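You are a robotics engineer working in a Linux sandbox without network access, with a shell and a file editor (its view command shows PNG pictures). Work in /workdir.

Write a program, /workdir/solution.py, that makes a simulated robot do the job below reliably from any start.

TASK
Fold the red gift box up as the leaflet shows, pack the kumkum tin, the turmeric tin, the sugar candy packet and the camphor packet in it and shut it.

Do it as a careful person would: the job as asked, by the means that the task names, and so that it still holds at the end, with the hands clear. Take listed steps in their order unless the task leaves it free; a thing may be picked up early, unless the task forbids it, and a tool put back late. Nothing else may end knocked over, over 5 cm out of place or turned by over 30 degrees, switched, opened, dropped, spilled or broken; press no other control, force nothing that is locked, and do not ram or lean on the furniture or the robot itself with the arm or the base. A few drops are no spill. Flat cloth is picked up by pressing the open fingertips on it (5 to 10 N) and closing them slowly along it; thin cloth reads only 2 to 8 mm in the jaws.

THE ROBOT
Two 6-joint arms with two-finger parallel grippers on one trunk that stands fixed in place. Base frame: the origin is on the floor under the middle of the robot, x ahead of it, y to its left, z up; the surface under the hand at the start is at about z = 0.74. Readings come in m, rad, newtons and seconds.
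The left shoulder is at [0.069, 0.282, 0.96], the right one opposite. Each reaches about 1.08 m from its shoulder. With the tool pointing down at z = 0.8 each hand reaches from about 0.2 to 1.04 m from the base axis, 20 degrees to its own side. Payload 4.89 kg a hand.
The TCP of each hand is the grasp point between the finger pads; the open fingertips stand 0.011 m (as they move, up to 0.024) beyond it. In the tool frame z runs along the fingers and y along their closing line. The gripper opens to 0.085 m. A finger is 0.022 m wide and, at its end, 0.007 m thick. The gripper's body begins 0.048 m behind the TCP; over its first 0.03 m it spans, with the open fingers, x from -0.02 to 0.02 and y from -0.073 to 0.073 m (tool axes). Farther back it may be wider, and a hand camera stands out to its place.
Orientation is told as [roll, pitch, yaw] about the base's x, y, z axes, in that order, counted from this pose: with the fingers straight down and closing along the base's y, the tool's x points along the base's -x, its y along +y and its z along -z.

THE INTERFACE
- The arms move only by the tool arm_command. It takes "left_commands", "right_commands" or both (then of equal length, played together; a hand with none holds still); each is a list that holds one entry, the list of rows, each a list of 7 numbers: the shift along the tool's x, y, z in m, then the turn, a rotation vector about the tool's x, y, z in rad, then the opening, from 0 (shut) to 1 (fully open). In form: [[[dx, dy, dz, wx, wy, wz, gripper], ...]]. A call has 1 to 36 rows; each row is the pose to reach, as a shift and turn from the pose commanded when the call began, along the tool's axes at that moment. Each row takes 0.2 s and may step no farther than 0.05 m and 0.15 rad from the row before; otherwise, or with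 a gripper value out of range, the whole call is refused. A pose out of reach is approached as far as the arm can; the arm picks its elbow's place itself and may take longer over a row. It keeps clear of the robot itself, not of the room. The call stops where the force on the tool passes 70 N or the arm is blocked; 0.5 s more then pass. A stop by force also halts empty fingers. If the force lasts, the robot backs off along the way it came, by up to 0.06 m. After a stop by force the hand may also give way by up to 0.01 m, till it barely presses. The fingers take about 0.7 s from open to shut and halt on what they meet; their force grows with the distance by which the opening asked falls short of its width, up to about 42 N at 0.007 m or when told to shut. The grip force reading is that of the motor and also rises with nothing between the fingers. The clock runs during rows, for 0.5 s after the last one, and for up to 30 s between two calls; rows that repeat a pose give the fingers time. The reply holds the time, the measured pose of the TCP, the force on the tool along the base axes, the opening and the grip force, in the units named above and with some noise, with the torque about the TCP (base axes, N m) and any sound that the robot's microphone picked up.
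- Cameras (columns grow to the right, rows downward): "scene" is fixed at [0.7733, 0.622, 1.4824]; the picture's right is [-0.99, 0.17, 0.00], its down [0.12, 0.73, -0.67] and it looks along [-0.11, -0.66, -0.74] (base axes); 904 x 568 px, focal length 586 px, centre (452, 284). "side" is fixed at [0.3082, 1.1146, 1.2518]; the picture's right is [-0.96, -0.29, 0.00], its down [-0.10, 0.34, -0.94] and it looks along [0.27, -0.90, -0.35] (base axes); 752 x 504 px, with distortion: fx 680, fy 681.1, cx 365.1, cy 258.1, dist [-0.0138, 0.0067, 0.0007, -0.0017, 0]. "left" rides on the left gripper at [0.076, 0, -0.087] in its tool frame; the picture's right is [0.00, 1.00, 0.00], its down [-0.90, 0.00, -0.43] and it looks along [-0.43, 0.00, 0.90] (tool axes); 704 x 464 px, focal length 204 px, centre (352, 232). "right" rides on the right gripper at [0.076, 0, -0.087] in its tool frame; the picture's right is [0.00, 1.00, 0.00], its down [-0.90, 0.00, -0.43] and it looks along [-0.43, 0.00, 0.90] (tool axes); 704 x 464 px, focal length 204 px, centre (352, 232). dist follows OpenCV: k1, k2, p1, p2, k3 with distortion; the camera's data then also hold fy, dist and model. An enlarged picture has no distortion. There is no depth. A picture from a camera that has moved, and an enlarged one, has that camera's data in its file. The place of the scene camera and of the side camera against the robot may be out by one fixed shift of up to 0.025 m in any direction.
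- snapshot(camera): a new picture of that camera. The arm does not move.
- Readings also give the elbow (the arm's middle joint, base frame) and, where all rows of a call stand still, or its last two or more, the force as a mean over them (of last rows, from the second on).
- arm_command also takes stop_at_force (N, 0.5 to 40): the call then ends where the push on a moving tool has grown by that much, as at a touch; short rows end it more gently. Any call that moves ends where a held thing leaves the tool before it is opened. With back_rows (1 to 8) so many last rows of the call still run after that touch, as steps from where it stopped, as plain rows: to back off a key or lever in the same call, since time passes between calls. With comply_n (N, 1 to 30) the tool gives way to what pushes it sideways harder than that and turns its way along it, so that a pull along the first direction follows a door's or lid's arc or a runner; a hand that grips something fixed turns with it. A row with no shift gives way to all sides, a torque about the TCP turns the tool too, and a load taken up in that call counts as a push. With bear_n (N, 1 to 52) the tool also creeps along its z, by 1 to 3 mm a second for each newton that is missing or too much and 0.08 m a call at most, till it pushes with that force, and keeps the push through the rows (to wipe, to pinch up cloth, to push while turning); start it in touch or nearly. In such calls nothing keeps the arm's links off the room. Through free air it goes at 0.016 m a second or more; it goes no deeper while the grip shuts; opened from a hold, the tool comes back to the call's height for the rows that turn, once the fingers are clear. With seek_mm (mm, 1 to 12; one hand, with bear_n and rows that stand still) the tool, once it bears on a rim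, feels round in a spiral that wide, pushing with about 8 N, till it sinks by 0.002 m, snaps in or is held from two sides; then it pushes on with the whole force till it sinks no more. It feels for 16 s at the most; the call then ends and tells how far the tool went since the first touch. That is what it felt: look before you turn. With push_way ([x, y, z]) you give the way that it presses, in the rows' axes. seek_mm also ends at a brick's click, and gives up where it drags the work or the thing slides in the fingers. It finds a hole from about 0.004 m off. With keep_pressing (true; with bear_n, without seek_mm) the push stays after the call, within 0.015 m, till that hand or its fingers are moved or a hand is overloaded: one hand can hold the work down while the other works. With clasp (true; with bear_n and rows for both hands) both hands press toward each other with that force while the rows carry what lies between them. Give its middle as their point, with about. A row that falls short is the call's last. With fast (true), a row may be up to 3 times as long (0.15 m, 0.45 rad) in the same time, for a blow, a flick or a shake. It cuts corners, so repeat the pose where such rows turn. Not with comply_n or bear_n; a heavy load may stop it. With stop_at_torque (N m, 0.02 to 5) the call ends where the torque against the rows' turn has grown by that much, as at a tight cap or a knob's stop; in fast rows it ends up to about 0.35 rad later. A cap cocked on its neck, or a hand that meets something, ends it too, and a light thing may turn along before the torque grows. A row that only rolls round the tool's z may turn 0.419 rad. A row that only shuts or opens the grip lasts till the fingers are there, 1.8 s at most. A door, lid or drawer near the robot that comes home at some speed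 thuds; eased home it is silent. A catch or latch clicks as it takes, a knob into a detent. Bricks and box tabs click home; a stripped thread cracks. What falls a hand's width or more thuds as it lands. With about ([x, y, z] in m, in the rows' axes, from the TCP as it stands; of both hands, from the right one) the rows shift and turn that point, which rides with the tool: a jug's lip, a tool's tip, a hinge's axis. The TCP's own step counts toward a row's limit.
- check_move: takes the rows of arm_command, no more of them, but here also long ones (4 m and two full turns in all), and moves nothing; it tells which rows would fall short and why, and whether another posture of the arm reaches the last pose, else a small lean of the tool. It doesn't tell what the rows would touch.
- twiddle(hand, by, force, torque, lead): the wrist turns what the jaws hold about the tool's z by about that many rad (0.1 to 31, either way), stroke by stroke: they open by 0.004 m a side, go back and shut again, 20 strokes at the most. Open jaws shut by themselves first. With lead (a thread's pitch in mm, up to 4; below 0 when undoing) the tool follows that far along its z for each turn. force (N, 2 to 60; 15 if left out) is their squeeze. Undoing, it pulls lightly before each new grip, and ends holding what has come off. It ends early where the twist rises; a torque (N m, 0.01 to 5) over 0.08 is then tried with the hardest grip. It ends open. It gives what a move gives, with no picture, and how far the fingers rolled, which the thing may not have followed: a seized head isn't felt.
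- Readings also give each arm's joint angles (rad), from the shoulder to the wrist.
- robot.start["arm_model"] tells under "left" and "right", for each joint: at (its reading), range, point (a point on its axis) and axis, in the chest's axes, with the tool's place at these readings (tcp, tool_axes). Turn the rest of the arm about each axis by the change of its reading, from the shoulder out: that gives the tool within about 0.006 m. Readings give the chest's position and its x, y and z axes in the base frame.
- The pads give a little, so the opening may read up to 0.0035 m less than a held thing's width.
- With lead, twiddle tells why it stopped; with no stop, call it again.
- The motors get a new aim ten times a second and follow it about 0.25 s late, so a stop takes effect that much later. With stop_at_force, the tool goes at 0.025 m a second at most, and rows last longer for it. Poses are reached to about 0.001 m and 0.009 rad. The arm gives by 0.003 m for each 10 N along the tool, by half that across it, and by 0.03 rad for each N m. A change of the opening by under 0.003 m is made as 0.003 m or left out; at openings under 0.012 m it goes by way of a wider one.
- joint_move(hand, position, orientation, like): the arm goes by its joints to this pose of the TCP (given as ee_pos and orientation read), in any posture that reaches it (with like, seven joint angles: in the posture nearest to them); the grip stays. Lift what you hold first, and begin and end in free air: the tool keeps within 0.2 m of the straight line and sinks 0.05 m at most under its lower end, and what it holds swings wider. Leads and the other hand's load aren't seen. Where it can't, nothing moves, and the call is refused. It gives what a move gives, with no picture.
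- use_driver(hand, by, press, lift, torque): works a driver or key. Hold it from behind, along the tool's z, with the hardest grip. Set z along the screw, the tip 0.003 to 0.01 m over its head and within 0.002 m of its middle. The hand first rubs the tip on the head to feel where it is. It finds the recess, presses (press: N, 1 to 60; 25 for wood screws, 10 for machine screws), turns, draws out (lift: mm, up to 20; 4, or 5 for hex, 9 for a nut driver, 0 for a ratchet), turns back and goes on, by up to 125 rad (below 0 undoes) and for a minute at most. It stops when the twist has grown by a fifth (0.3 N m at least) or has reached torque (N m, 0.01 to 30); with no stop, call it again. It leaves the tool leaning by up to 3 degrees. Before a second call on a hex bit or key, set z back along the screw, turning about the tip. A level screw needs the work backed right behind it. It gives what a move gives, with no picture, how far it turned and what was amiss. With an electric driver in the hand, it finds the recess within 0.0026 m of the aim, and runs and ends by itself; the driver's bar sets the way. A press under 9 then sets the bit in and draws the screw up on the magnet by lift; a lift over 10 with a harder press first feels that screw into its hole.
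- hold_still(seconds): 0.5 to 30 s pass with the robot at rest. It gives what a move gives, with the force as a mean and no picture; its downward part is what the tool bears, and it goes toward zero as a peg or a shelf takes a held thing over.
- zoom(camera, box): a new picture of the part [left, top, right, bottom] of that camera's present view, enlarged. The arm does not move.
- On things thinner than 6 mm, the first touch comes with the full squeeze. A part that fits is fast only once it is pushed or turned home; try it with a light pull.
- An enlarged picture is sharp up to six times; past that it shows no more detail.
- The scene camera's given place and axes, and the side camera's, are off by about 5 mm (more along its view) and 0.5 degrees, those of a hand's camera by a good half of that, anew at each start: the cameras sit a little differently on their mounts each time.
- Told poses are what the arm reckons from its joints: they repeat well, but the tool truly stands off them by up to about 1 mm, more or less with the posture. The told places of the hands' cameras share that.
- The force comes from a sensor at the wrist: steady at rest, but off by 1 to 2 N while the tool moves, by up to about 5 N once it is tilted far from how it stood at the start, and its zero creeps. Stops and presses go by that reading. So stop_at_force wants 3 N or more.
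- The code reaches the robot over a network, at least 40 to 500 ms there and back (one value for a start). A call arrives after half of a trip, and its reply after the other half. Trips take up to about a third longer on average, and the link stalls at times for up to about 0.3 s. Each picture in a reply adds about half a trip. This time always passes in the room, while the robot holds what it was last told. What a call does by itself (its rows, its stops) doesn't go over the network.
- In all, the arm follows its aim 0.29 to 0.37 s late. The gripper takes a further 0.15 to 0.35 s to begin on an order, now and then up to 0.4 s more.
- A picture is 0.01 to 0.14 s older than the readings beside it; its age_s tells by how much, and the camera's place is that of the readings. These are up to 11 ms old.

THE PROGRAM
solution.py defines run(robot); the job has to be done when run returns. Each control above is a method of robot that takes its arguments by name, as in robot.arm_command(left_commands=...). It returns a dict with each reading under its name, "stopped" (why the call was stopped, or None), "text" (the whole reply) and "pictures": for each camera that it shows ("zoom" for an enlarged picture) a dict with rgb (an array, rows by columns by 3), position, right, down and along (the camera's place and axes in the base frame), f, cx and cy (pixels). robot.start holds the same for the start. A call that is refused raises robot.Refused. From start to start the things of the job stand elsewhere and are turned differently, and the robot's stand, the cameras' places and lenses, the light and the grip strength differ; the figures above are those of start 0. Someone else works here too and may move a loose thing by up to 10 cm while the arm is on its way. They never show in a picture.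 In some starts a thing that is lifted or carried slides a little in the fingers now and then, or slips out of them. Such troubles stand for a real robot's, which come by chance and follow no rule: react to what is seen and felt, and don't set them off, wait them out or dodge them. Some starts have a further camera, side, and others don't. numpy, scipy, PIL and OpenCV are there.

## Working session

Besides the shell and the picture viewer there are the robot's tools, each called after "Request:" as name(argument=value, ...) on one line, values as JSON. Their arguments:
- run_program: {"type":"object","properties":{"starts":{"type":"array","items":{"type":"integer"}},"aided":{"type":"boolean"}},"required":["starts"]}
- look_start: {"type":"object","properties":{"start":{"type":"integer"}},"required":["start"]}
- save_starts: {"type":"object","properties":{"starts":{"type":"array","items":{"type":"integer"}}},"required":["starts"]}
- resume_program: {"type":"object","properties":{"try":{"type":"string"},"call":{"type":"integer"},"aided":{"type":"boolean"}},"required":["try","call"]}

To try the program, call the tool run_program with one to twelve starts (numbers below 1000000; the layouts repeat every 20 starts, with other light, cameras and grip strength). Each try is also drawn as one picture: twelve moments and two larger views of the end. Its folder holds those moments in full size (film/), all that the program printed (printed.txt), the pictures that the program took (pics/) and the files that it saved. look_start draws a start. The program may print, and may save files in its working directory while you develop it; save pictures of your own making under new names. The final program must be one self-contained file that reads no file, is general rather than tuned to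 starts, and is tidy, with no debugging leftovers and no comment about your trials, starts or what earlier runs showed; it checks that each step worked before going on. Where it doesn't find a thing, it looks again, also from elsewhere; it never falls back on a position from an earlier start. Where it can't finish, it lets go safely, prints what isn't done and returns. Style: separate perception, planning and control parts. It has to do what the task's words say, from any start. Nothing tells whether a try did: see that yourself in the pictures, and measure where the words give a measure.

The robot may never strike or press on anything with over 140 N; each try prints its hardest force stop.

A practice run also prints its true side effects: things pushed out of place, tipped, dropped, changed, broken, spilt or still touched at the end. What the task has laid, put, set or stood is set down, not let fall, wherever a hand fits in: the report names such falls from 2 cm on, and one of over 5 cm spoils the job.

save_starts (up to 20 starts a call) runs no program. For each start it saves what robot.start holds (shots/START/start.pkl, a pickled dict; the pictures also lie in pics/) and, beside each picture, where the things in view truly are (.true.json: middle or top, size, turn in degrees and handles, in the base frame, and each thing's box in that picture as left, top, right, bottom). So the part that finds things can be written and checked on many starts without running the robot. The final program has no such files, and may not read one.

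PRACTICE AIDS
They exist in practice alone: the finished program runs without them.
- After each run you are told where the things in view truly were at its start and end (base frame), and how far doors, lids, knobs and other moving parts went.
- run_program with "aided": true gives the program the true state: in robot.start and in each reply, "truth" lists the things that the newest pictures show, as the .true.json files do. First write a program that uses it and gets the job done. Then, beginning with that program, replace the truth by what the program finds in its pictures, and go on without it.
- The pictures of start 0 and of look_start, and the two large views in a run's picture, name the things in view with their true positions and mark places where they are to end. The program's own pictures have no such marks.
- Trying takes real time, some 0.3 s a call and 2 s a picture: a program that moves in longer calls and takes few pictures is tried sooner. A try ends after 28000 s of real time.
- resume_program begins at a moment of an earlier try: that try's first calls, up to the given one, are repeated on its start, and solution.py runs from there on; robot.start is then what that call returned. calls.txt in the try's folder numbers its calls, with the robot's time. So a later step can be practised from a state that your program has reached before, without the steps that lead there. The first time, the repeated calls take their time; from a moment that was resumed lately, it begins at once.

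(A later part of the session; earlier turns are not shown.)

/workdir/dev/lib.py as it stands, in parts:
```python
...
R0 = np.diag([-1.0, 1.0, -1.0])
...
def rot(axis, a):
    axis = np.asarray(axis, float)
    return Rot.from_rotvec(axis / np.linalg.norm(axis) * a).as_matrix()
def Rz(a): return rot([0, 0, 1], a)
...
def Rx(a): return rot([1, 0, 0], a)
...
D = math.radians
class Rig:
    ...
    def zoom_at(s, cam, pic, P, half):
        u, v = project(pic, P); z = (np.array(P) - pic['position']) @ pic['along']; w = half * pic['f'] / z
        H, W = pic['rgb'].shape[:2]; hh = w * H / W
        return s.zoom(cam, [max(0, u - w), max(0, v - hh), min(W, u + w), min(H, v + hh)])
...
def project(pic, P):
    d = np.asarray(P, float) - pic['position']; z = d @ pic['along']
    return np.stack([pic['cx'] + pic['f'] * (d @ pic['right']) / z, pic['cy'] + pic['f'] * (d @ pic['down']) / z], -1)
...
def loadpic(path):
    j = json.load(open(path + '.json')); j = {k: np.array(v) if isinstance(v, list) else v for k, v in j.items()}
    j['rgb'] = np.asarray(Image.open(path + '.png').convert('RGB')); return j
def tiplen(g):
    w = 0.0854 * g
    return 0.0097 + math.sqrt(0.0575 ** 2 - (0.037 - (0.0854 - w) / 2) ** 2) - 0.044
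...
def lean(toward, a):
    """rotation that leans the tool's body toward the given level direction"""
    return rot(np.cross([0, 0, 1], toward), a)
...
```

```bash
cd /workdir && ls shots/8 shots/8/pics && python3 -c "
import json
j=json.load(open('shots/8/pics/000_scene.true.json'))
print(json.dumps(j)[:5000])
"
```

```text
shots/8:
pics
start.pkl

shots/8/pics:
000_left.json
000_left.png
000_left.true.json
000_right.json
000_right.png
000_right.true.json
000_scene.json
000_scene.png
000_scene.true.json
000_side.json
000_side.png
000_side.true.json
{"time_s": 0.0, "things": [{"name": "red gift box", "centre": [0.673, 0.044, 0.741], "size": [0.186, 0.113, 0.003], "yaw": -105.0, "tilt": 0, "foot_top_z": [0.74, 0.743], "box": [427, 278, 495, 349]}, {"name": "kumkum tin", "centre": [0.829, 0.307, 0.752], "size": [0.043, 0.042, 0.024], "yaw": -103.0, "tilt": 0, "foot_top_z": [0.74, 0.764], "box": [339, 351, 360, 373]}, {"name": "red gift box inside", "top": [0.677, 0.043, 0.743], "size": [0.142, 0.086], "yaw": -105.0}, {"name": "turmeric tin", "centre": [0.65, 0.378, 0.752], "size": [0.043, 0.042, 0.024], "yaw": 56.0, "tilt": 0, "foot_top_z": [0.74, 0.764], "box": [392, 415, 414, 440]}, {"name": "sugar candy packet", "centre": [0.759, -0.269, 0.752], "size": [0.075, 0.048, 0.024], "yaw": 164.0, "tilt": 0, "foot_top_z": [0.74, 0.764], "box": [490, 188, 506, 207]}, {"name": "camphor packet", "centre": [0.803, -0.172, 0.751], "size": [0.052, 0.038, 0.022], "yaw": 57.0, "tilt": 0, "foot_top_z": [0.74, 0.762], "box": [459, 211, 486, 234]}, {"name": "red gift box left front ear", "centre": [0.624, 0.177, 0.741], "handles": [[0.633, 0.195, 0.741]], "moves": "turns", "axis": [0.96, -0.27, 0.0], "pivot": [0.615, 0.154, 0.741], "now": -0.0, "shut_open": [90.0, 0.0], "box": [449,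 349, 481, 373]}, {"name": "red gift box right inner wall", "centre": [0.625, -0.131, 0.741], "handles": [[0.62, -0.15, 0.741]], "moves": "turns", "axis": [-0.96, 0.27, 0.0], "pivot": [0.632, -0.105, 0.741], "now": 0.0, "shut_open": [90.0, 0.0]}, {"name": "red gift box front wall", "centre": [0.593, 0.067, 0.741], "moves": "turns", "axis": [0.27, 0.96, 0.0], "pivot": [0.619, 0.059, 0.741], "now": 0.0, "shut_open": [90.0, 0.0], "box": [464, 332, 497, 364]}, {"name": "red gift box right wall top", "centre": [0.633, -0.102, 0.741], "moves": "turns", "axis": [-0.96, 0.27, 0.0], "pivot": [0.634, -0.099, 0.741], "now": 0.0, "shut_open": [90.0, 0.0]}, {"name": "red gift box right front ear", "centre": [0.563, -0.044, 0.741], "handles": [[0.562, -0.064, 0.741]], "moves": "turns", "axis": [-0.96, 0.27, 0.0], "pivot": [0.568, -0.02, 0.741], "now": -0.0, "shut_open": [90.0, 0.0]}, {"name": "red gift box right outer wall", "centre": [0.641, -0.072, 0.741], "moves": "turns", "axis": [-0.96, 0.27, 0.0], "pivot": [0.648, -0.046, 0.741], "now": -0.0, "shut_open": [90.0, 0.0]}, {"name": "red gift box left outer wall", "centre": [0.705, 0.161, 0.741], "moves": "turns", "axis": [0.96, -0.27, 0.0], "pivot": [0.698, 0.134, 0.741], "now": -0.0, "shut_open": [90.0, 0.0], "box": [408, 318, 463, 365]}, {"name": "red gift box left wall top", "centre": [0.714, 0.191, 0.741], "moves": "turns", "axis": [0.96, -0.27, 0.0], "pivot": [0.713, 0.187, 0.741], "now": 0.0, "shut_open": [90.0, 0.0], "box": [408, 333, 443, 365]}, {"name": "red gift box left inner wall", "centre": [0.722, 0.22, 0.741], "handles": [[0.727, 0.239, 0.741]], "moves": "turns", "axis": [0.96, -0.27, 0.0], "pivot": [0.715, 0.194, 0.741], "now": 0.0, "shut_open": [90.0, 0.0], "box": [390, 334, 441, 379]}, {"name": "red gift box right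 back ear", "centre": [0.722, -0.088, 0.741], "handles": [[0.713, -0.106, 0.741]], "moves": "turns", "axis": [-0.96, 0.27, 0.0], "pivot": [0.731, -0.065, 0.741], "now": 0.0, "shut_open": [90.0, 0.0], "box": [469, 252, 492, 268]}]}
```

View /workdir/tmp/leaf.png

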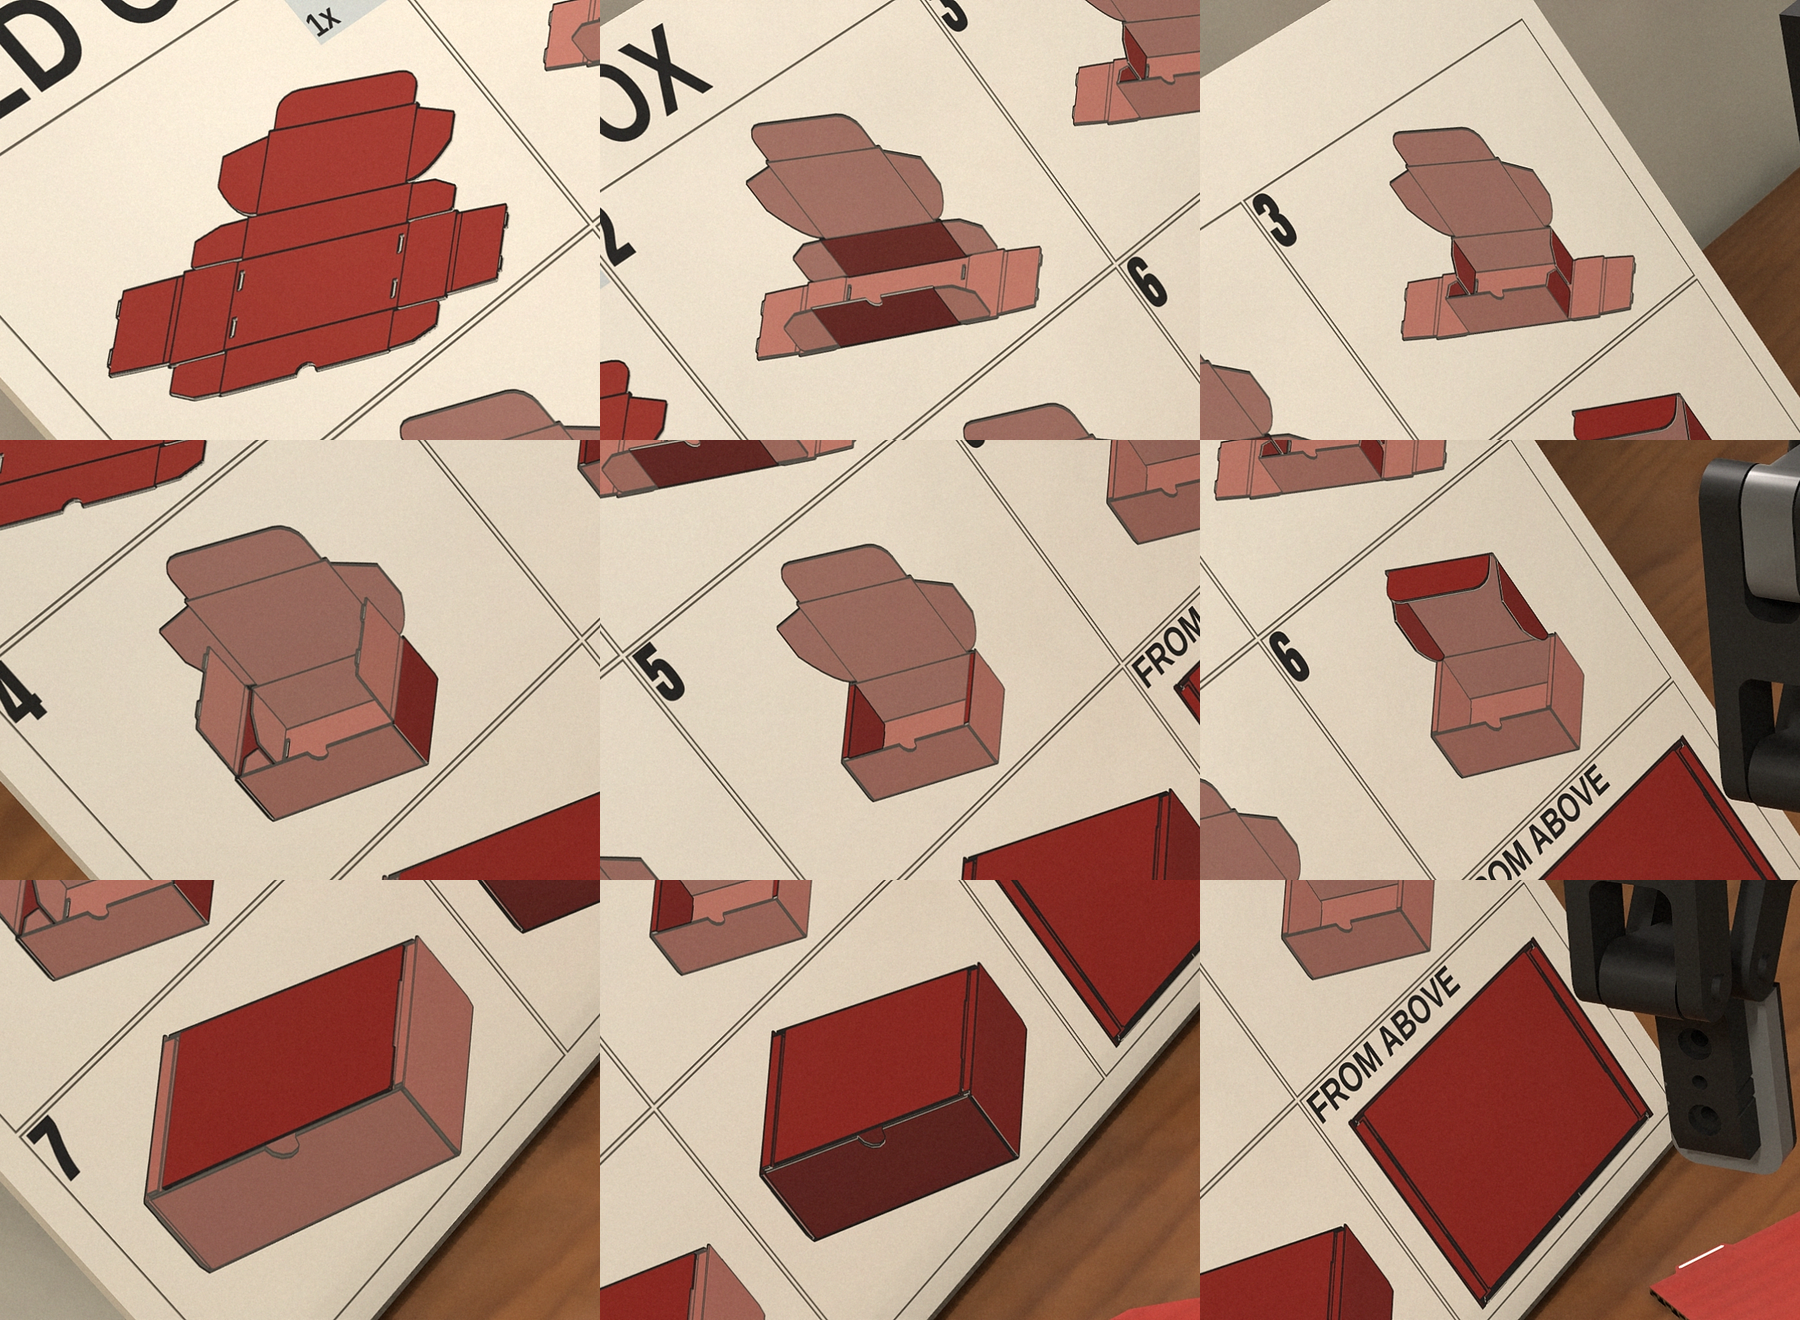

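View /workdir/tmp/grip.png

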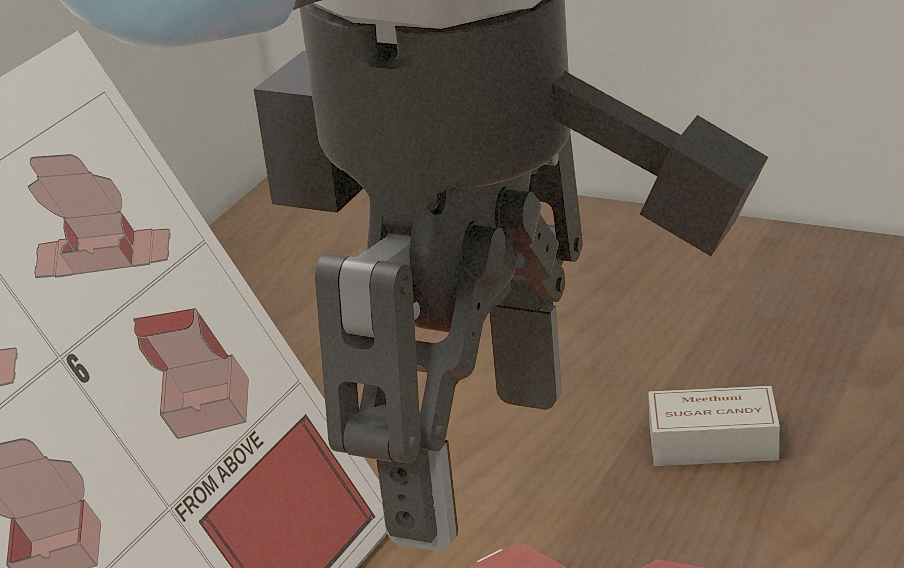

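View /workdir/tmp/m0.png

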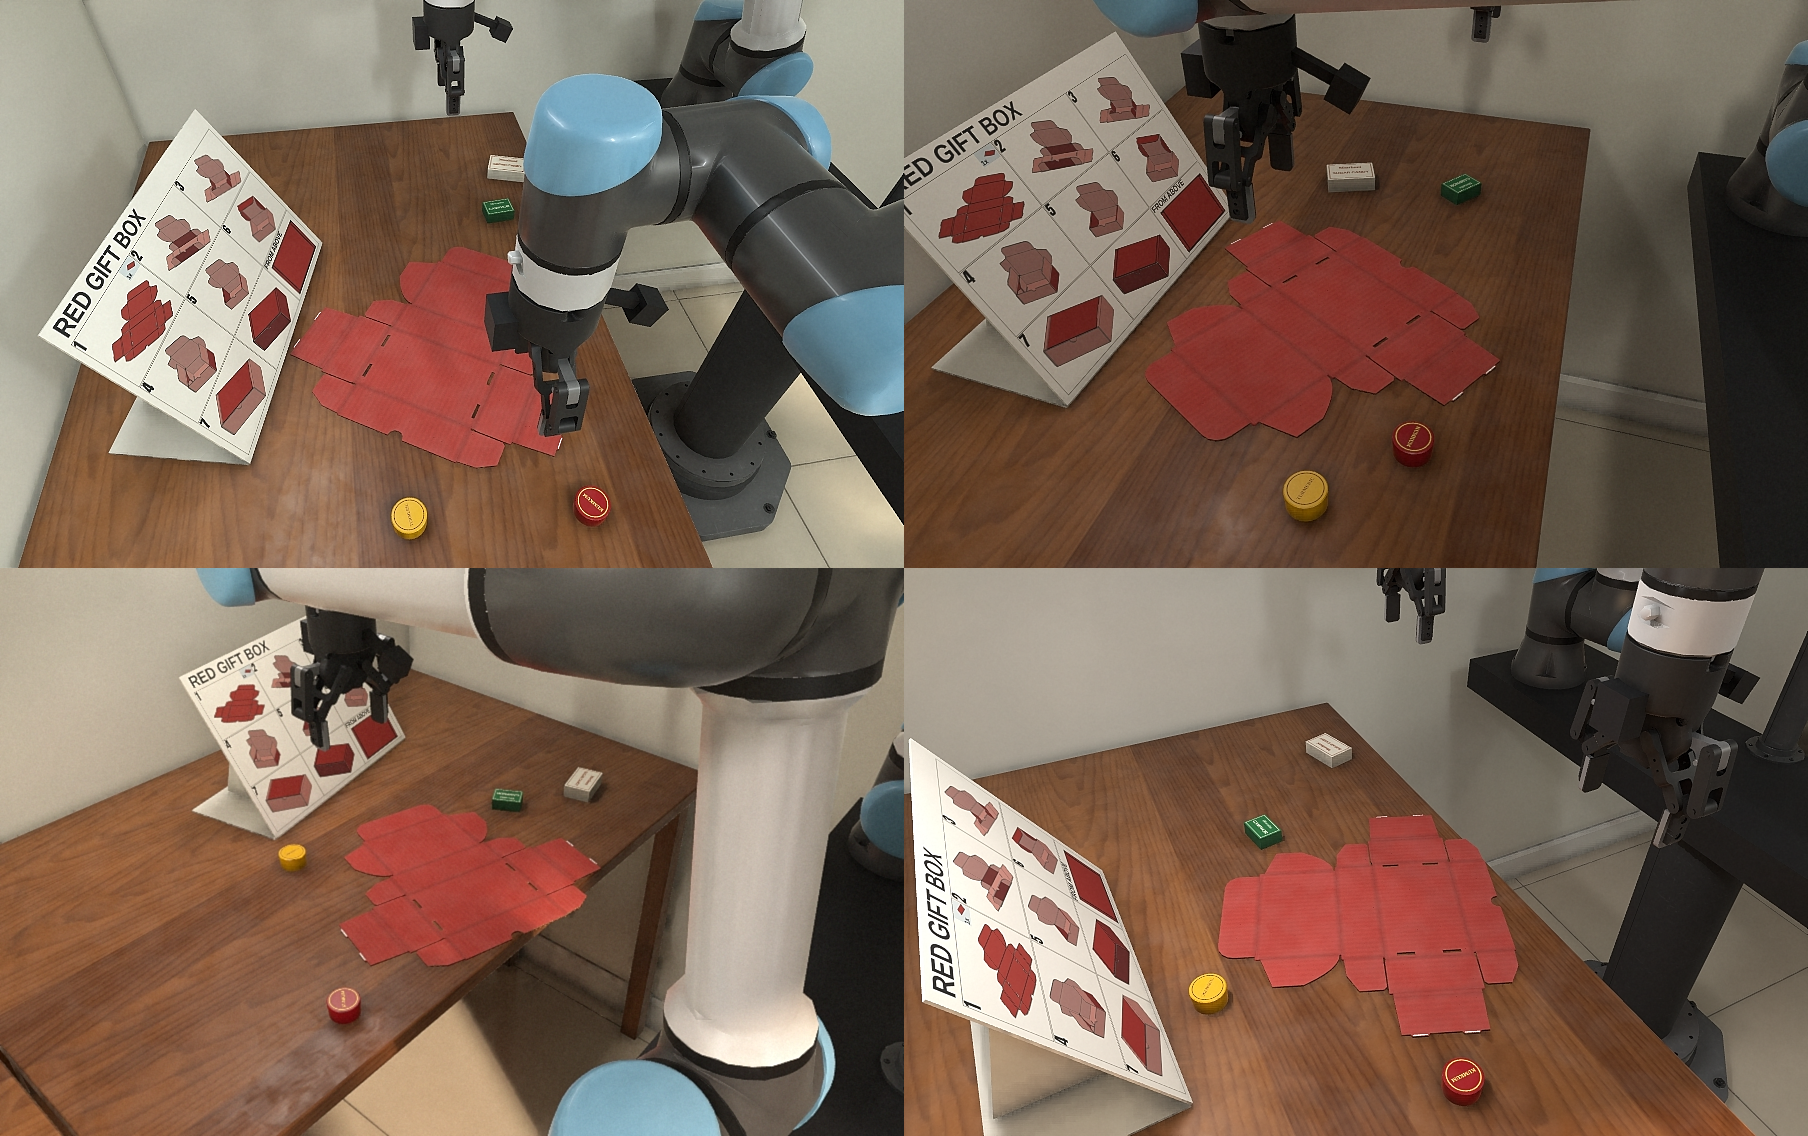

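```bash
cd /workdir && python3 - <<'E'
import json,glob,numpy as np,math
for s in range(20):
    T={}
    for f in glob.glob(f'shots/{s}/pics/*.true.json'):
        for t in json.load(open(f))['things']: T[t['name']]=t
    b=T['red gift box']; c=np.array(b['centre'][:2]); y=math.radians(b['yaw']); B=np.array([[math.cos(y),-math.sin(y)],[math.sin(y),math.cos(y)]])
    o=f"{s:2d} box {c} {b['yaw']:6.0f} "
    for n in ('kumkum tin','turmeric tin','sugar candy packet','camphor packet'):
        if n in T: o+=f" {n[:3]} {T[n]['centre'][:2]} loc{np.round(B.T@(np.array(T[n]['centre'][:2])-c)*1000).astype(int)}"
    for n in T:
        if 'leaf' in n: o+=f" leaf {T[n]['centre'][:2]} {T[n]['yaw']}"
    print(o)
E
```

```text
 0 box [0.721 0.127]    147  kum [0.549, 0.358] loc[ 270 -100] tur [0.774, 0.337] loc[  70 -205] sug [0.494, -0.334] loc[-61 510] cam [0.541, -0.21] loc[-33 381]
 1 box [ 0.602 -0.115]    -29  kum [0.464, 0.101] loc[-225  122] tur [0.549, 0.193] loc[-196  244] sug [0.689, -0.398] loc[ 213 -205] cam [0.511, -0.415] loc[  66 -307]
 2 box [0.53  0.025]   -107  kum [0.506, 0.32] loc[-275 -109] tur [0.809, 0.155] loc[-206  229] sug [0.582, -0.348] loc[341 159] cam [0.655, -0.213] loc[191 189]
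 3 box [0.614 0.017]   -111  kum [0.712, 0.276] loc[-277   -1] tur [0.918, 0.048] loc[-138  273] sug [0.563, -0.407] loc[414 104] cam [0.754, -0.226] loc[177 218]
 4 box [0.469 0.005]   -150  kum [0.441, 0.202] loc[ -74 -185] tur [0.637, 0.31] loc[-298 -180] sug [0.407, -0.306] loc[209 238] cam [0.528, -0.343] loc[123 331]
 5 box [0.674 0.045]   -173  kum [0.708, 0.222] loc[ -55 -172] tur [0.556, 0.198] loc[  98 -166] sug [0.548, -0.395] loc[179 421] cam [0.63, -0.441] loc[103 477]
 6 box [0.587 0.009]    -66  kum [0.641, 0.237] loc[-186  142] tur [0.717, 0.255] loc[-172  219] sug [0.559, -0.338] loc[ 306 -167] cam [0.706, -0.316] loc[345 -23]
 7 box [ 0.515 -0.124]   -135  kum [0.736, 0.232] loc[-408  -95] tur [0.658, 0.36] loc[-443 -241] sug [0.523, -0.383] loc[177 189] cam [0.624, -0.425] loc[136 290]
 8 box [0.673 0.044]   -105  kum [0.829, 0.307] loc[-294   83] tur [0.65, 0.378] loc[-317 -109] sug [0.759, -0.269] loc[280 164] cam [0.803, -0.172] loc[175 181]
 9 box [0.628 0.026]    122  kum [0.527, 0.471] loc[ 431 -150] tur [0.779, 0.201] loc[  68 -221] sug [0.461, -0.217] loc[-118  270] cam [0.743, -0.274] loc[-315   61]
10 box [0.66  0.077]   -152  kum [0.749, 0.295] loc[-181 -151] tur [0.639, 0.334] loc[-102 -237] sug [0.713, -0.246] loc[105 310] cam [0.584, -0.184] loc[190 195]
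11 box [ 0.54  -0.006]    135  kum [0.467, 0.316] loc[ 279 -176] tur [0.551, 0.373] loc[ 260 -276] sug [0.62, -0.304] loc[-267  154] cam [0.529, -0.323] loc[-216  232]
12 box [0.714 0.033]     64  kum [0.961, 0.236] loc[ 291 -133] tur [0.683, 0.284] loc[212 138] sug [0.879, -0.391] loc[-309 -334] cam [0.653, -0.37] loc[-389 -122]
13 box [0.538 0.118]   -161  kum [0.475, 0.274] loc[   9 -168] tur [0.572, 0.322] loc[ -99 -182] sug [0.722, -0.313] loc[-34 467] cam [0.738, -0.204] loc[-84 370] leaf [0.934, -0.041] -101.0
14 box [ 0.729 -0.043]     20  kum [0.661, 0.29] loc[ 50 336] tur [0.777, 0.315] loc[168 320] sug [0.547, -0.241] loc[-239 -124] cam [0.788, -0.197] loc[   3 -165]
15 box [0.702 0.04 ]    -54  kum [0.559, 0.298] loc[-293   36] tur [0.781, 0.327] loc[-186  233] sug [0.696, -0.355] loc[ 316 -237] cam [0.543, -0.177] loc[  82 -256]
16 box [ 0.638 -0.075]    168  kum [0.687, 0.105] loc[ -11 -186] tur [0.599, 0.275] loc[ 111 -334] sug [0.737, -0.401] loc[-165  298] cam [0.594, -0.453] loc[-36 379]
17 box [ 0.513 -0.091]    -89  kum [0.514, 0.182] loc[-273    6] tur [0.657, 0.099] loc[-187  147] sug [0.753, -0.463] loc[376 233] cam [0.772, -0.252] loc[165 256]
18 box [ 0.545 -0.032]    -76  kum [0.457, 0.24] loc[-285  -20] tur [0.604, 0.233] loc[-243  121] sug [0.589, -0.44] loc[407 -56] cam [0.506, -0.415] loc[ 362 -130]
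19 box [ 0.545 -0.045]    -82  kum [0.494, 0.258] loc[-307   -8] tur [0.793, 0.18] loc[-188  277] sug [0.529, -0.378] loc[328 -62] cam [0.72, -0.213] loc[191 150]
```

```bash
cd /workdir && cat dev/e2.py | head -60; cat dev/rect.py; ls runs/014_start8 runs/014_start8/*; cat runs/014_start8/calls.txt | head -30
```

```text
def run(robot):
    g = Rig(robot); b = truebox(g)
    Rr = lean(b.V(1, 0.8), D(35)) @ Rz(b.yaw + D(180)) @ R0
    Rl = Rz(b.yaw + D(90)) @ R0
    n = b.V(0, 1); X = -25
    g.go(right=[T(b.P(-10, 10, 150), Rr, 0)], left=[T(b.P(X, -135, 150), Rl, 0)])
    g.go(right=[T(b.P(-10, 10, 16), Rr, 0)], left=[T(b.P(X, -135, 20), Rl, 0)])
    g.rel('right', [0, 0, -0.03], step=.003, opts=dict(stop_at_force=4))
    g.rel('right', b.V(-.002, -.005, -0.013)); g.still(); brief(g, b, 'hold', 'right')
    R = Rl
    g.go(left=[T(b.P(X, -125, 0), R, 0)] * 2)
    o = dict(bear_n=17, push_way=list(map(float, R.T @ n)))
    g.go(left=[g.cmd['left']] * 8, opts=o)
    g.rel('left', [0, 0, .033], step=.0015, opts=o); brief(g, b, 'lift', 'left', 'front wall')
    g.sync('left'); g.rel('left', -n * .04); g.sync('left'); brief(g, b, 'off', 'left', 'front wall')
    R = lean(b.V(0, -1), D(22)) @ Rl; off = (np.sign((R.T @ b.V(0, 1))[0]) * 0.011, 0, 0)
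    g.go(left=[T(b.P(X, -125, 12), R, 0, off)])
    g.go(left=[T(b.P(X, -104, 12), R, 0, off), T(b.P(X, -88, 25), R, 0, off)], step=.004); brief(g, b, 're', 'left', 'front wall')
    for a in (60, 75, 90, 105, 120, 135, 145):
        z = 36 if a < 125 else 28
        y = -56.3 - z / math.tan(D(a)) - 1.5
        g.go(left=[T(b.P(X, y, z + 1.5), R, 0, off)] * 3, step=0.005); brief(g, b, f'a {a}', 'left', 'front wall')
        g.go(left=[T(b.P(X, min(y - 35, -85), z + 1.5), R, 0, off)] * 3, step=0.01); brief(g, b, f'   off', 'left', 'front wall')
    g.still(10); g.snap('left'); g.angles(); g.still(30); g.snap('left'); g.angles()
import sys; sys.path.insert(0,'/workdir/dev')
from lib import *
import glob
# truth in box frame
pts={}
for s in range(20):
    for f in glob.glob(f'shots/{s}/pics/*.true.json'):
        th={t['name']:t for t in json.load(open(f))['things']}
        if 'red gift box' not in th: continue
        b=th['red gift box']; c=np.array(b['centre']); 
        far=[t for n,t in th.items() if 'axis' in t]
        yaw=D(b['yaw']); B=Rz(yaw)
        for n,t in th.items():
            if 'pivot' in t:
                pts.setdefault(n,[]).append(np.r_[B.T@(t['centre']-c),B.T@(t['pivot']-c),B.T@t['axis'], B.T@(t['handles'][0]-c) if 'handles' in t else np.zeros(3)])
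for n in sorted(pts):
    a=np.mean(pts[n],0); print(n[13:].ljust(18),len(pts[n]),np.round(a[:2]*1000,1),'piv',np.round(a[3:5]*1000,1),np.round(a[6:8],1),np.round(a[9:11]*1000,1))
runs/014_start8/calls.txt
runs/014_start8/film.png
runs/014_start8/printed.txt
runs/014_start8/solution.py

runs/014_start8:
calls.txt
film
film.png
pics
printed.txt
solution.py

runs/014_start8/film:
00_0s.png
01_5s.png
02_11s.png
03_25s.png
04_33s.png
05_38s.png
06_43s.png
07_49s.png
08_55s.png
09_75s.png
10_107s.png
11_107s.png

runs/014_start8/pics:
000_left.json
000_left.png
000_right.json
000_right.png
000_scene.json
000_scene.png
000_side.json
000_side.png
038_left.json
038_left.png
041_left.json
041_left.png
1 3.3 s arm_command
2 5.1 s arm_command
3 6.9 s arm_command
4 8.0 s arm_command
5 9.4 s hold_still
6 10.8 s arm_command
7 13.4 s arm_command
8 18.7 s arm_command
9 19.9 s arm_command
10 21.5 s arm_command
11 24.8 s arm_command
12 27.0 s arm_command
13 29.2 s arm_command
14 32.5 s arm_command
15 34.7 s arm_command
16 37.9 s arm_command
17 40.0 s arm_command
18 43.2 s arm_command
19 45.4 s arm_command
20 48.8 s arm_command
21 51.1 s arm_command
22 54.9 s arm_command
23 57.5 s arm_command
24 61.6 s arm_command
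25 64.4 s arm_command
26 75.3 s hold_still
27 75.6 s snapshot
28 106.7 s hold_still
29 107.0 s snapshot
```

```bash
cd /workdir && cat > dev/geo.py <<'E'
"""offline geometry: gripper point cloud, blank panels, distances, drawing (box frame, mm)"""
import sys; sys.path.insert(0,'/workdir/dev')
from lib import *
from scipy.spatial import cKDTree, ConvexHull
from functools import lru_cache
def prism(poly, hw, d):
    """poly in (y,s) ; extruded +-hw along x"""
    P=np.array(poly,float); pts=[]
    for a,b in zip(P,np.roll(P,-1,0)):
        n=max(1,int(np.ceil(np.linalg.norm(b-a)/d))); pts+=[a+(b-a)*i/n for i in range(n)]
    pts=np.array(pts); xs=np.linspace(-hw,hw,int(2*hw/d)+2)
    out=[np.c_[np.full(len(pts),x),pts] for x in xs]
    lo,hi=P.min(0),P.max(0); G=np.array([(a,b) for a in np.arange(lo[0],hi[0],d) for b in np.arange(lo[1],hi[1],d)])
    G=G[[cv2.pointPolygonTest(P.astype(np.float32),tuple(map(float,g)),False)>0 for g in G]]
    if len(G): out+=[np.c_[np.full(len(G),x),G] for x in (-hw,hw)]
    return np.vstack(out)
def cyl(r,s0,s1,d):
    o=[(r*np.cos(a),r*np.sin(a),s) for a in np.arange(0,6.28,d/r) for s in np.arange(s0,s1+1,d)]
    o+=[(q*np.cos(a),q*np.sin(a),s0) for q in np.arange(d,r,d) for a in np.arange(0,6.28,d/q)]
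    return np.array(o)
@lru_cache(None)
def parts(w):
    """list of point sets in tool axes, origin between the finger ends"""
    h=w/2; e=h-5.7; rise=math.sqrt(57.5**2-e*e); base=44.5+rise   # s of the spring link pivot
    py=13.2+e; th=math.atan2(44,37); dth=math.atan2(rise,e)-th
    dv=(30.6+31.5*math.cos(dth)+4.1*math.sin(dth), base+6-(31.5*math.sin(dth)-4.1*math.cos(dth)))
    L=[]
    for sg in (1,-1):
        m=np.array([1,sg,1])
        L.append(prism([(h,0),(h+7,0),(h+7,37.5),(h,37.5)],11,2)*m)
        L.append(prism([(h+3,7),(h+8,7),(h+30,48),(h+30,55),(h+22,57),(h+2,48)],13.5,3)*m)
        L.append(prism([(h+30,48),(dv[0]+7,dv[1]-3),(dv[0]+5,dv[1]+7),(30,base+13),(8,base),(h+2,44)],19.5,5)*m)
    L.append(prism([(-20,base-13),(20,base-13),(37,base),(37,base+20),(-37,base+20),(-37,base)],30,6))
    L.append(cyl(38,base,base+110,8)); L.append(cyl(58,base+115,base+220,12))
    tl=tiplen(w/85.4)*1000
    c=prism([(-16,tl+72),(16,tl+72),(16,tl+106),(-16,tl+106)],17,6)+[84,0,0]; L.append(c)
    L.append(prism([(-6,tl+92),(6,tl+92),(6,tl+118),(-6,tl+118)],18,6)+[52,0,0])
    L.append(prism([(-16,base),(16,base),(16,base+36),(-16,base+36)],12,6)+[-48,0,0])
    return [p*[1,1,-1] for p in L]
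def hand(P,R,w=0): return np.vstack(parts(round(w)))@R.T+P
def mirror(poly): return [(-x,y) for x,y in poly][::-1]
EAR=[(90,2.5),(138,2.5),(138,38),(117,51.5),(90,53.5)]
WING=[(82,114),(92,117),(102,124),(115,140),(128,162),(128,198),(82,214)]
def panels(**a):
    """a: angles in degrees: f b lid tuck, and l/r + fe be o t i w.  gives name -> (poly, R, t)"""
    g=lambda k:D(a.get(k,0)); out={}
    def child(par,piv,ax,ang):
        R,t=par; Q=rot(ax,ang); piv=np.array(piv,float); return R@Q, R@(piv-Q@piv)+t
    F=(np.eye(3),np.array([0,0,1.5])); rect=lambda x0,x1,y0,y1:[(x0,y0),(x1,y0),(x1,y1),(x0,y1)]
    out['floor']=(rect(-93,93,-56.3,56.3),*F)
    f=child(F,(0,-56.3,0),(-1,0,0),g('f')); out['f']=(rect(-90,90,-111.3,-56.3),*f)
    b=child(F,(0,56.3,0),(1,0,0),g('b')); out['b']=(rect(-90,90,56.3,111.6),*b)
    l=child(b,(0,111.6,0),(1,0,0),g('lid')); out['lid']=(rect(-82,82,111.6,221),*l)
    out['tuck']=([(-77.5,221),(77.5,221),(77.5,250),(72,264),(57,270),(-57,270),(-72,264),(-77.5,250)],*child(l,(0,221,0),(1,0,0),g('tuck')))
    for s,n in ((1,'r'),(-1,'l')):
        M=(lambda p:p) if s>0 else mirror; ax=(0,-s,0)
        out[n+'fe']=(M([(x,-56.3-y) for x,y in EAR]),*child(f,(90*s,0,0),ax,g(n+'fe')))
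        out[n+'be']=(M([(x,56.3+y) for x,y in EAR]),*child(b,(90*s,0,0),ax,g(n+'be')))
        out[n+'w']=(M(WING),*child(l,(82*s,0,0),ax,g(n+'w')))
        o=child(F,(93.3*s,0,0),ax,g(n+'o')); out[n+'o']=(M(rect(93.3,148.3,-57,57)),*o)
        t=child(o,(148.3*s,0,0),ax,g(n+'t')); out[n+'t']=(M(rect(148.3,155.2,-53.5,53.5)),*t)
        out[n+'i']=(M([(155.2,-53.5),(208.5,-51),(208.5,51),(155.2,53.5)]),*child(t,(155.2*s,0,0),ax,g(n+'i')))
    return out
def pdist(pts,panel):
    poly,R,t=panel; q=(pts-t)@R; P=np.array(poly,float)
    near=np.abs(q[:,2])<60
    if not near.any(): return 60.
    q=q[near]; d=np.full(len(q),1e9); inside=np.zeros(len(q),bool)
    for a,b in zip(P,np.roll(P,-1,0)):
        u=np.clip((q[:,:2]-a)@(b-a)/((b-a)@(b-a)),0,1); d=np.minimum(d,np.linalg.norm(q[:,:2]-a-u[:,None]*(b-a),axis=1))
        if a[1]!=b[1]: inside^=((a[1]>q[:,1])!=(b[1]>q[:,1]))&(q[:,0]<a[0]+(q[:,1]-a[1])*(b[0]-a[0])/(b[1]-a[1]))
    d[inside]=0; z=np.abs(q[:,2])-1.5
    return float(np.where(inside,z,np.hypot(d,np.maximum(z,0))).min())
def clear(pts,PN,below=15,skip=()):
    o={k:round(pdist(pts,p),1) for k,p in PN.items() if k not in skip}; o['table']=round(float(pts[:,2].min()),1)
    return {k:v for k,v in o.items() if v<below}
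def gap(a,b): return round(float(cKDTree(a).query(b)[0].min()),1)
def draw(scenes,path,views=((0,0),(90,0),(0,90)),sc=1.0,size=(520,360)):
    rows=[]
    for PN,hands,label in scenes:
        ims=[]
        for az,el in views:
            V=Rx(D(el-90))@Rz(D(-az)); im=np.full((size[1],size[0],3),255,np.uint8); it=[]
            pr=lambda p:np.c_[size[0]/2+sc*(p@V.T)[:,0],size[1]*(.5+.4*math.cos(D(el)))-sc*(p@V.T)[:,1]].astype(np.int32)
            for k,(poly,R,t) in PN.items():
                p=np.c_[poly,np.zeros(len(poly))]@R.T+t; it.append(((p@V.T)[:,2].mean(),pr(p),(90,90,230)))
            for j,(P,R,w) in enumerate(hands):
                for q in parts(round(w)):
                    p=q@R.T+P; it.append(((p@V.T)[:,2].mean(),cv2.convexHull(pr(p)),((170,170,170),(230,190,150))[j%2]))
            for _,p,c in sorted(it,key=lambda e:e[0]):
                ov=im.copy(); cv2.fillPoly(ov,[p],c); im=cv2.addWeighted(ov,.6,im,.4,0); cv2.polylines(im,[p],True,(0,0,150) if c[2]==230 else (60,60,60),1,cv2.LINE_AA)
            cv2.putText(im,label,(4,14),0,.45,(0,0,0)); ims.append(im)
        rows.append(np.hstack(ims))
    cv2.imwrite(path,np.vstack(rows))
def tool(cam,lx=0,ly=0):
    """box-frame tool axes: camera toward azimuth cam (deg, 0=+x), body leaning by lx toward +x and ly toward +y"""
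    R=Rz(D(cam)+np.pi)@R0; a=math.hypot(lx,ly)
    return lean([lx,ly,0],D(a))@R if a else R
if __name__=='__main__':
    PN=panels(f=85,b=85,rfe=90,rbe=90,lfe=80,lbe=80,ro=90,rt=80,ri=30)
    draw([(PN,[(np.array([-30,-10,3]),tool(-90,-15,-10),0),(np.array([80,-10,35]),tool(-90,25,-8),50)],'t')],'/workdir/tmp/g.png')
E
python3 dev/geo.py
```

```text
(no output)
```

View /workdir/tmp/g.png

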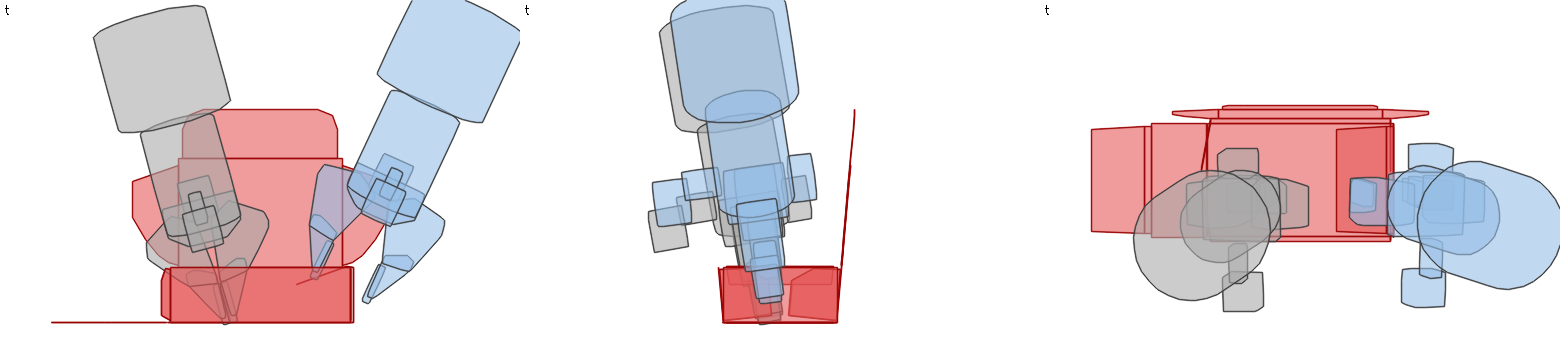

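```bash
cd /workdir && cat > tmp/s1.py <<'E'
import sys; sys.path.insert(0,'/workdir/dev')
from geo import *
G=np.vstack(parts(0)); G=G[np.random.RandomState(0).rand(len(G))<np.where(G[:,2]>-60,.12,.25)]
def H(x,y,cam,lx,ly):
    p=G@tool(cam,lx,ly).T; tip=np.array([(a,b,0) for a in(-11,11) for b in(-7,7)])@tool(cam,lx,ly).T; c=tip[tip[:,2].argmin()]
    return p-c+[x,y,3]
for F in (0,80):
  PNs=[panels(f=F,b=b) for b in (105,115,125,132,138)]
  def score(v):
    p=H(*v); s=min(pdist(p,P[k]) for P in PNs for k in ('b','lid','tuck','lw','lbe'))
    if F: s=min(s,pdist(p,PNs[0]['f']),pdist(p,PNs[0]['lfe']))
    return min(s,p[np.linalg.norm(p[:,:2]-v[:2],axis=1)>70][:,2].min()-10)
  for x,y in ((-80,-15),(-60,-15),(-70,-30)):
    r=sorted([(round(score(np.array([x,y,cam,lx,ly])),1),cam,lx,ly) for cam in (-150,-120,-90,-60,-30) for lx in (-30,-40,-50) for ly in (0,-15,-30,-45)])[::-1]
    print(F,x,y,r[:4])
E
time python3 tmp/s1.py
```

```text
0 -80 -15 [(-1.1, -90, -50, 0), (-1.2, -30, -50, -15), (-1.2, -60, -40, -15), (-1.3, -60, -30, -15)]
0 -60 -15 [(-1.4, -30, -50, -15), (-1.4, -60, -30, -30), (-1.4, -60, -40, -15), (-1.4, -90, -40, 0)]
0 -70 -30 [(-0.9, -60, -40, -30), (-1.1, -120, -30, -30), (-1.2, -60, -30, -45), (-1.2, -90, -30, -30)]
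80 -80 -15 [(-1.1, -90, -50, 0), (-1.2, -30, -50, -15), (-1.2, -60, -40, -15), (-1.3, -60, -30, -15)]
80 -60 -15 [(-1.4, -30, -50, -15), (-1.4, -60, -30, -30), (-1.4, -90, -40, 0), (-1.4, -120, -30, -30)]
80 -70 -30 [(-1.2, -120, -50, 0), (-1.3, -60, -40, -30), (-1.3, -60, -50, -15), (-1.3, -90, -30, -30)]
real	0m3.948s
user	0m4.058s
sys	0m0.059s
```

```bash
cd /workdir && cat > tmp/s1.py <<'E'
import sys; sys.path.insert(0,'/workdir/dev')
from geo import *
G=np.vstack(parts(0)); G=G[np.random.RandomState(0).rand(len(G))<np.where(G[:,2]>-60,.15,.4)]
def H(x,y,cam,lx,ly,z=3):
    p=G@tool(cam,lx,ly).T; tip=np.array([(a,b,0) for a in(-11,11) for b in(-7,7)])@tool(cam,lx,ly).T; c=tip[tip[:,2].argmin()]
    return p-c+[x,y,z]
PB=[panels(b=b) for b in (90,98)]; PF=[panels(f=f) for f in (100,110,120,130,139)]
W=cKDTree(H(24,-24,-90+180,15,-22,30)); W2=cKDTree(H(24,-24,-90,15,-22,30))
def score(v):
    p=H(*v); s=min(pdist(p,P[k]) for P in PB for k in ('b','lid','tuck','lw','lbe')); t=min(pdist(p,P[k]) for P in PF for k in ('f','lfe'))
    u=p[np.linalg.norm(p[:,:2]-v[:2],axis=1)>70][:,2].min()-10
    return round(min(s,t,u),1),round(s,1),round(t,1),round(W.query(p)[0].min()),round(W2.query(p)[0].min())
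for x,y in ((-10,0),(-10,10),(-10,20)):
    r=sorted([(*score(np.array([x,y,cam,lx,ly])),cam,lx,ly) for cam in (-150,-135,-120,-105,-90,-75,-60,-45,-30,0) for lx in (-20,-30,-40) for ly in (10,0,-10,-20)])[::-1]
    print(x,y,*r[:5],sep='\n  ')
E
time python3 tmp/s1.py
```

```text
-10
  0
  (-0.5, 0.5, -0.5, 1, 1, -150, -20, -20)
  (-0.7, 4.7, -0.7, 1, 1, -135, -20, -20)
  (-0.8, -0.7, -0.8, 0, 0, -120, -30, -10)
  (-0.9, -0.9, -0.9, 1, 1, -105, -20, -10)
  (-1.1, -1.1, 0.2, 1, 2, -105, -30, -10)
-10
  10
  (0.1, 1.2, 0.1, 1, 1, -120, -20, -20)
  (-0.3, 1.6, -0.3, 1, 1, -120, -30, -20)
  (-1.0, -1.0, 2.1, 2, 1, -105, -20, -20)
  (-1.1, -1.1, 2.3, 2, 2, -120, -30, -10)
  (-1.2, -0.7, -1.2, 1, 1, -75, -20, -20)
-10
  20
  (-0.9, -0.9, 8.9, 2, 1, -105, -20, -20)
  (-0.9, -0.9, -0.4, 1, 1, -120, -30, -20)
  (-1.0, -1.0, 5.6, 2, 2, -90, -30, -20)
  (-1.1, -1.1, 2.4, 1, 2, -75, -20, -20)
  (-1.2, -1.1, -1.2, 13, 11, -75, -40, -10)
real	0m5.607s
user	0m5.595s
sys	0m0.093s
```

```bash
cd /workdir && python3 - <<'E'
import sys; sys.path.insert(0,'dev')
from lib import *
def top(pic,x0=.25,x1=1.15,y0=-.6,y1=.6,res=.002):
    X,Y=np.meshgrid(np.arange(x1,x0,-res),np.arange(y1,y0,-res),indexing='ij')
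    P=np.stack([X,Y,np.full_like(X,.7415)],-1); uv=project(pic,P).astype(np.float32); uv[((P-pic['position'])@pic['along'])<.01]=-9
    im=cv2.remap(pic['rgb'],uv[...,0]-.5,uv[...,1]-.5,cv2.INTER_LINEAR)
    for x in np.arange(.3,1.15,.1): r=int((x1-x)/res); im[r,::4]=(0,255,255); cv2.putText(im,f'{x:.1f}',(0,r),0,.4,(0,255,255))
    return im
ims=[top(loadpic(f'shots/19/pics/000_{c}')) for c in('left','right','scene')]
Image.fromarray(np.hstack(ims)).save('tmp/a.png')
E
```

```text
(no output)
```

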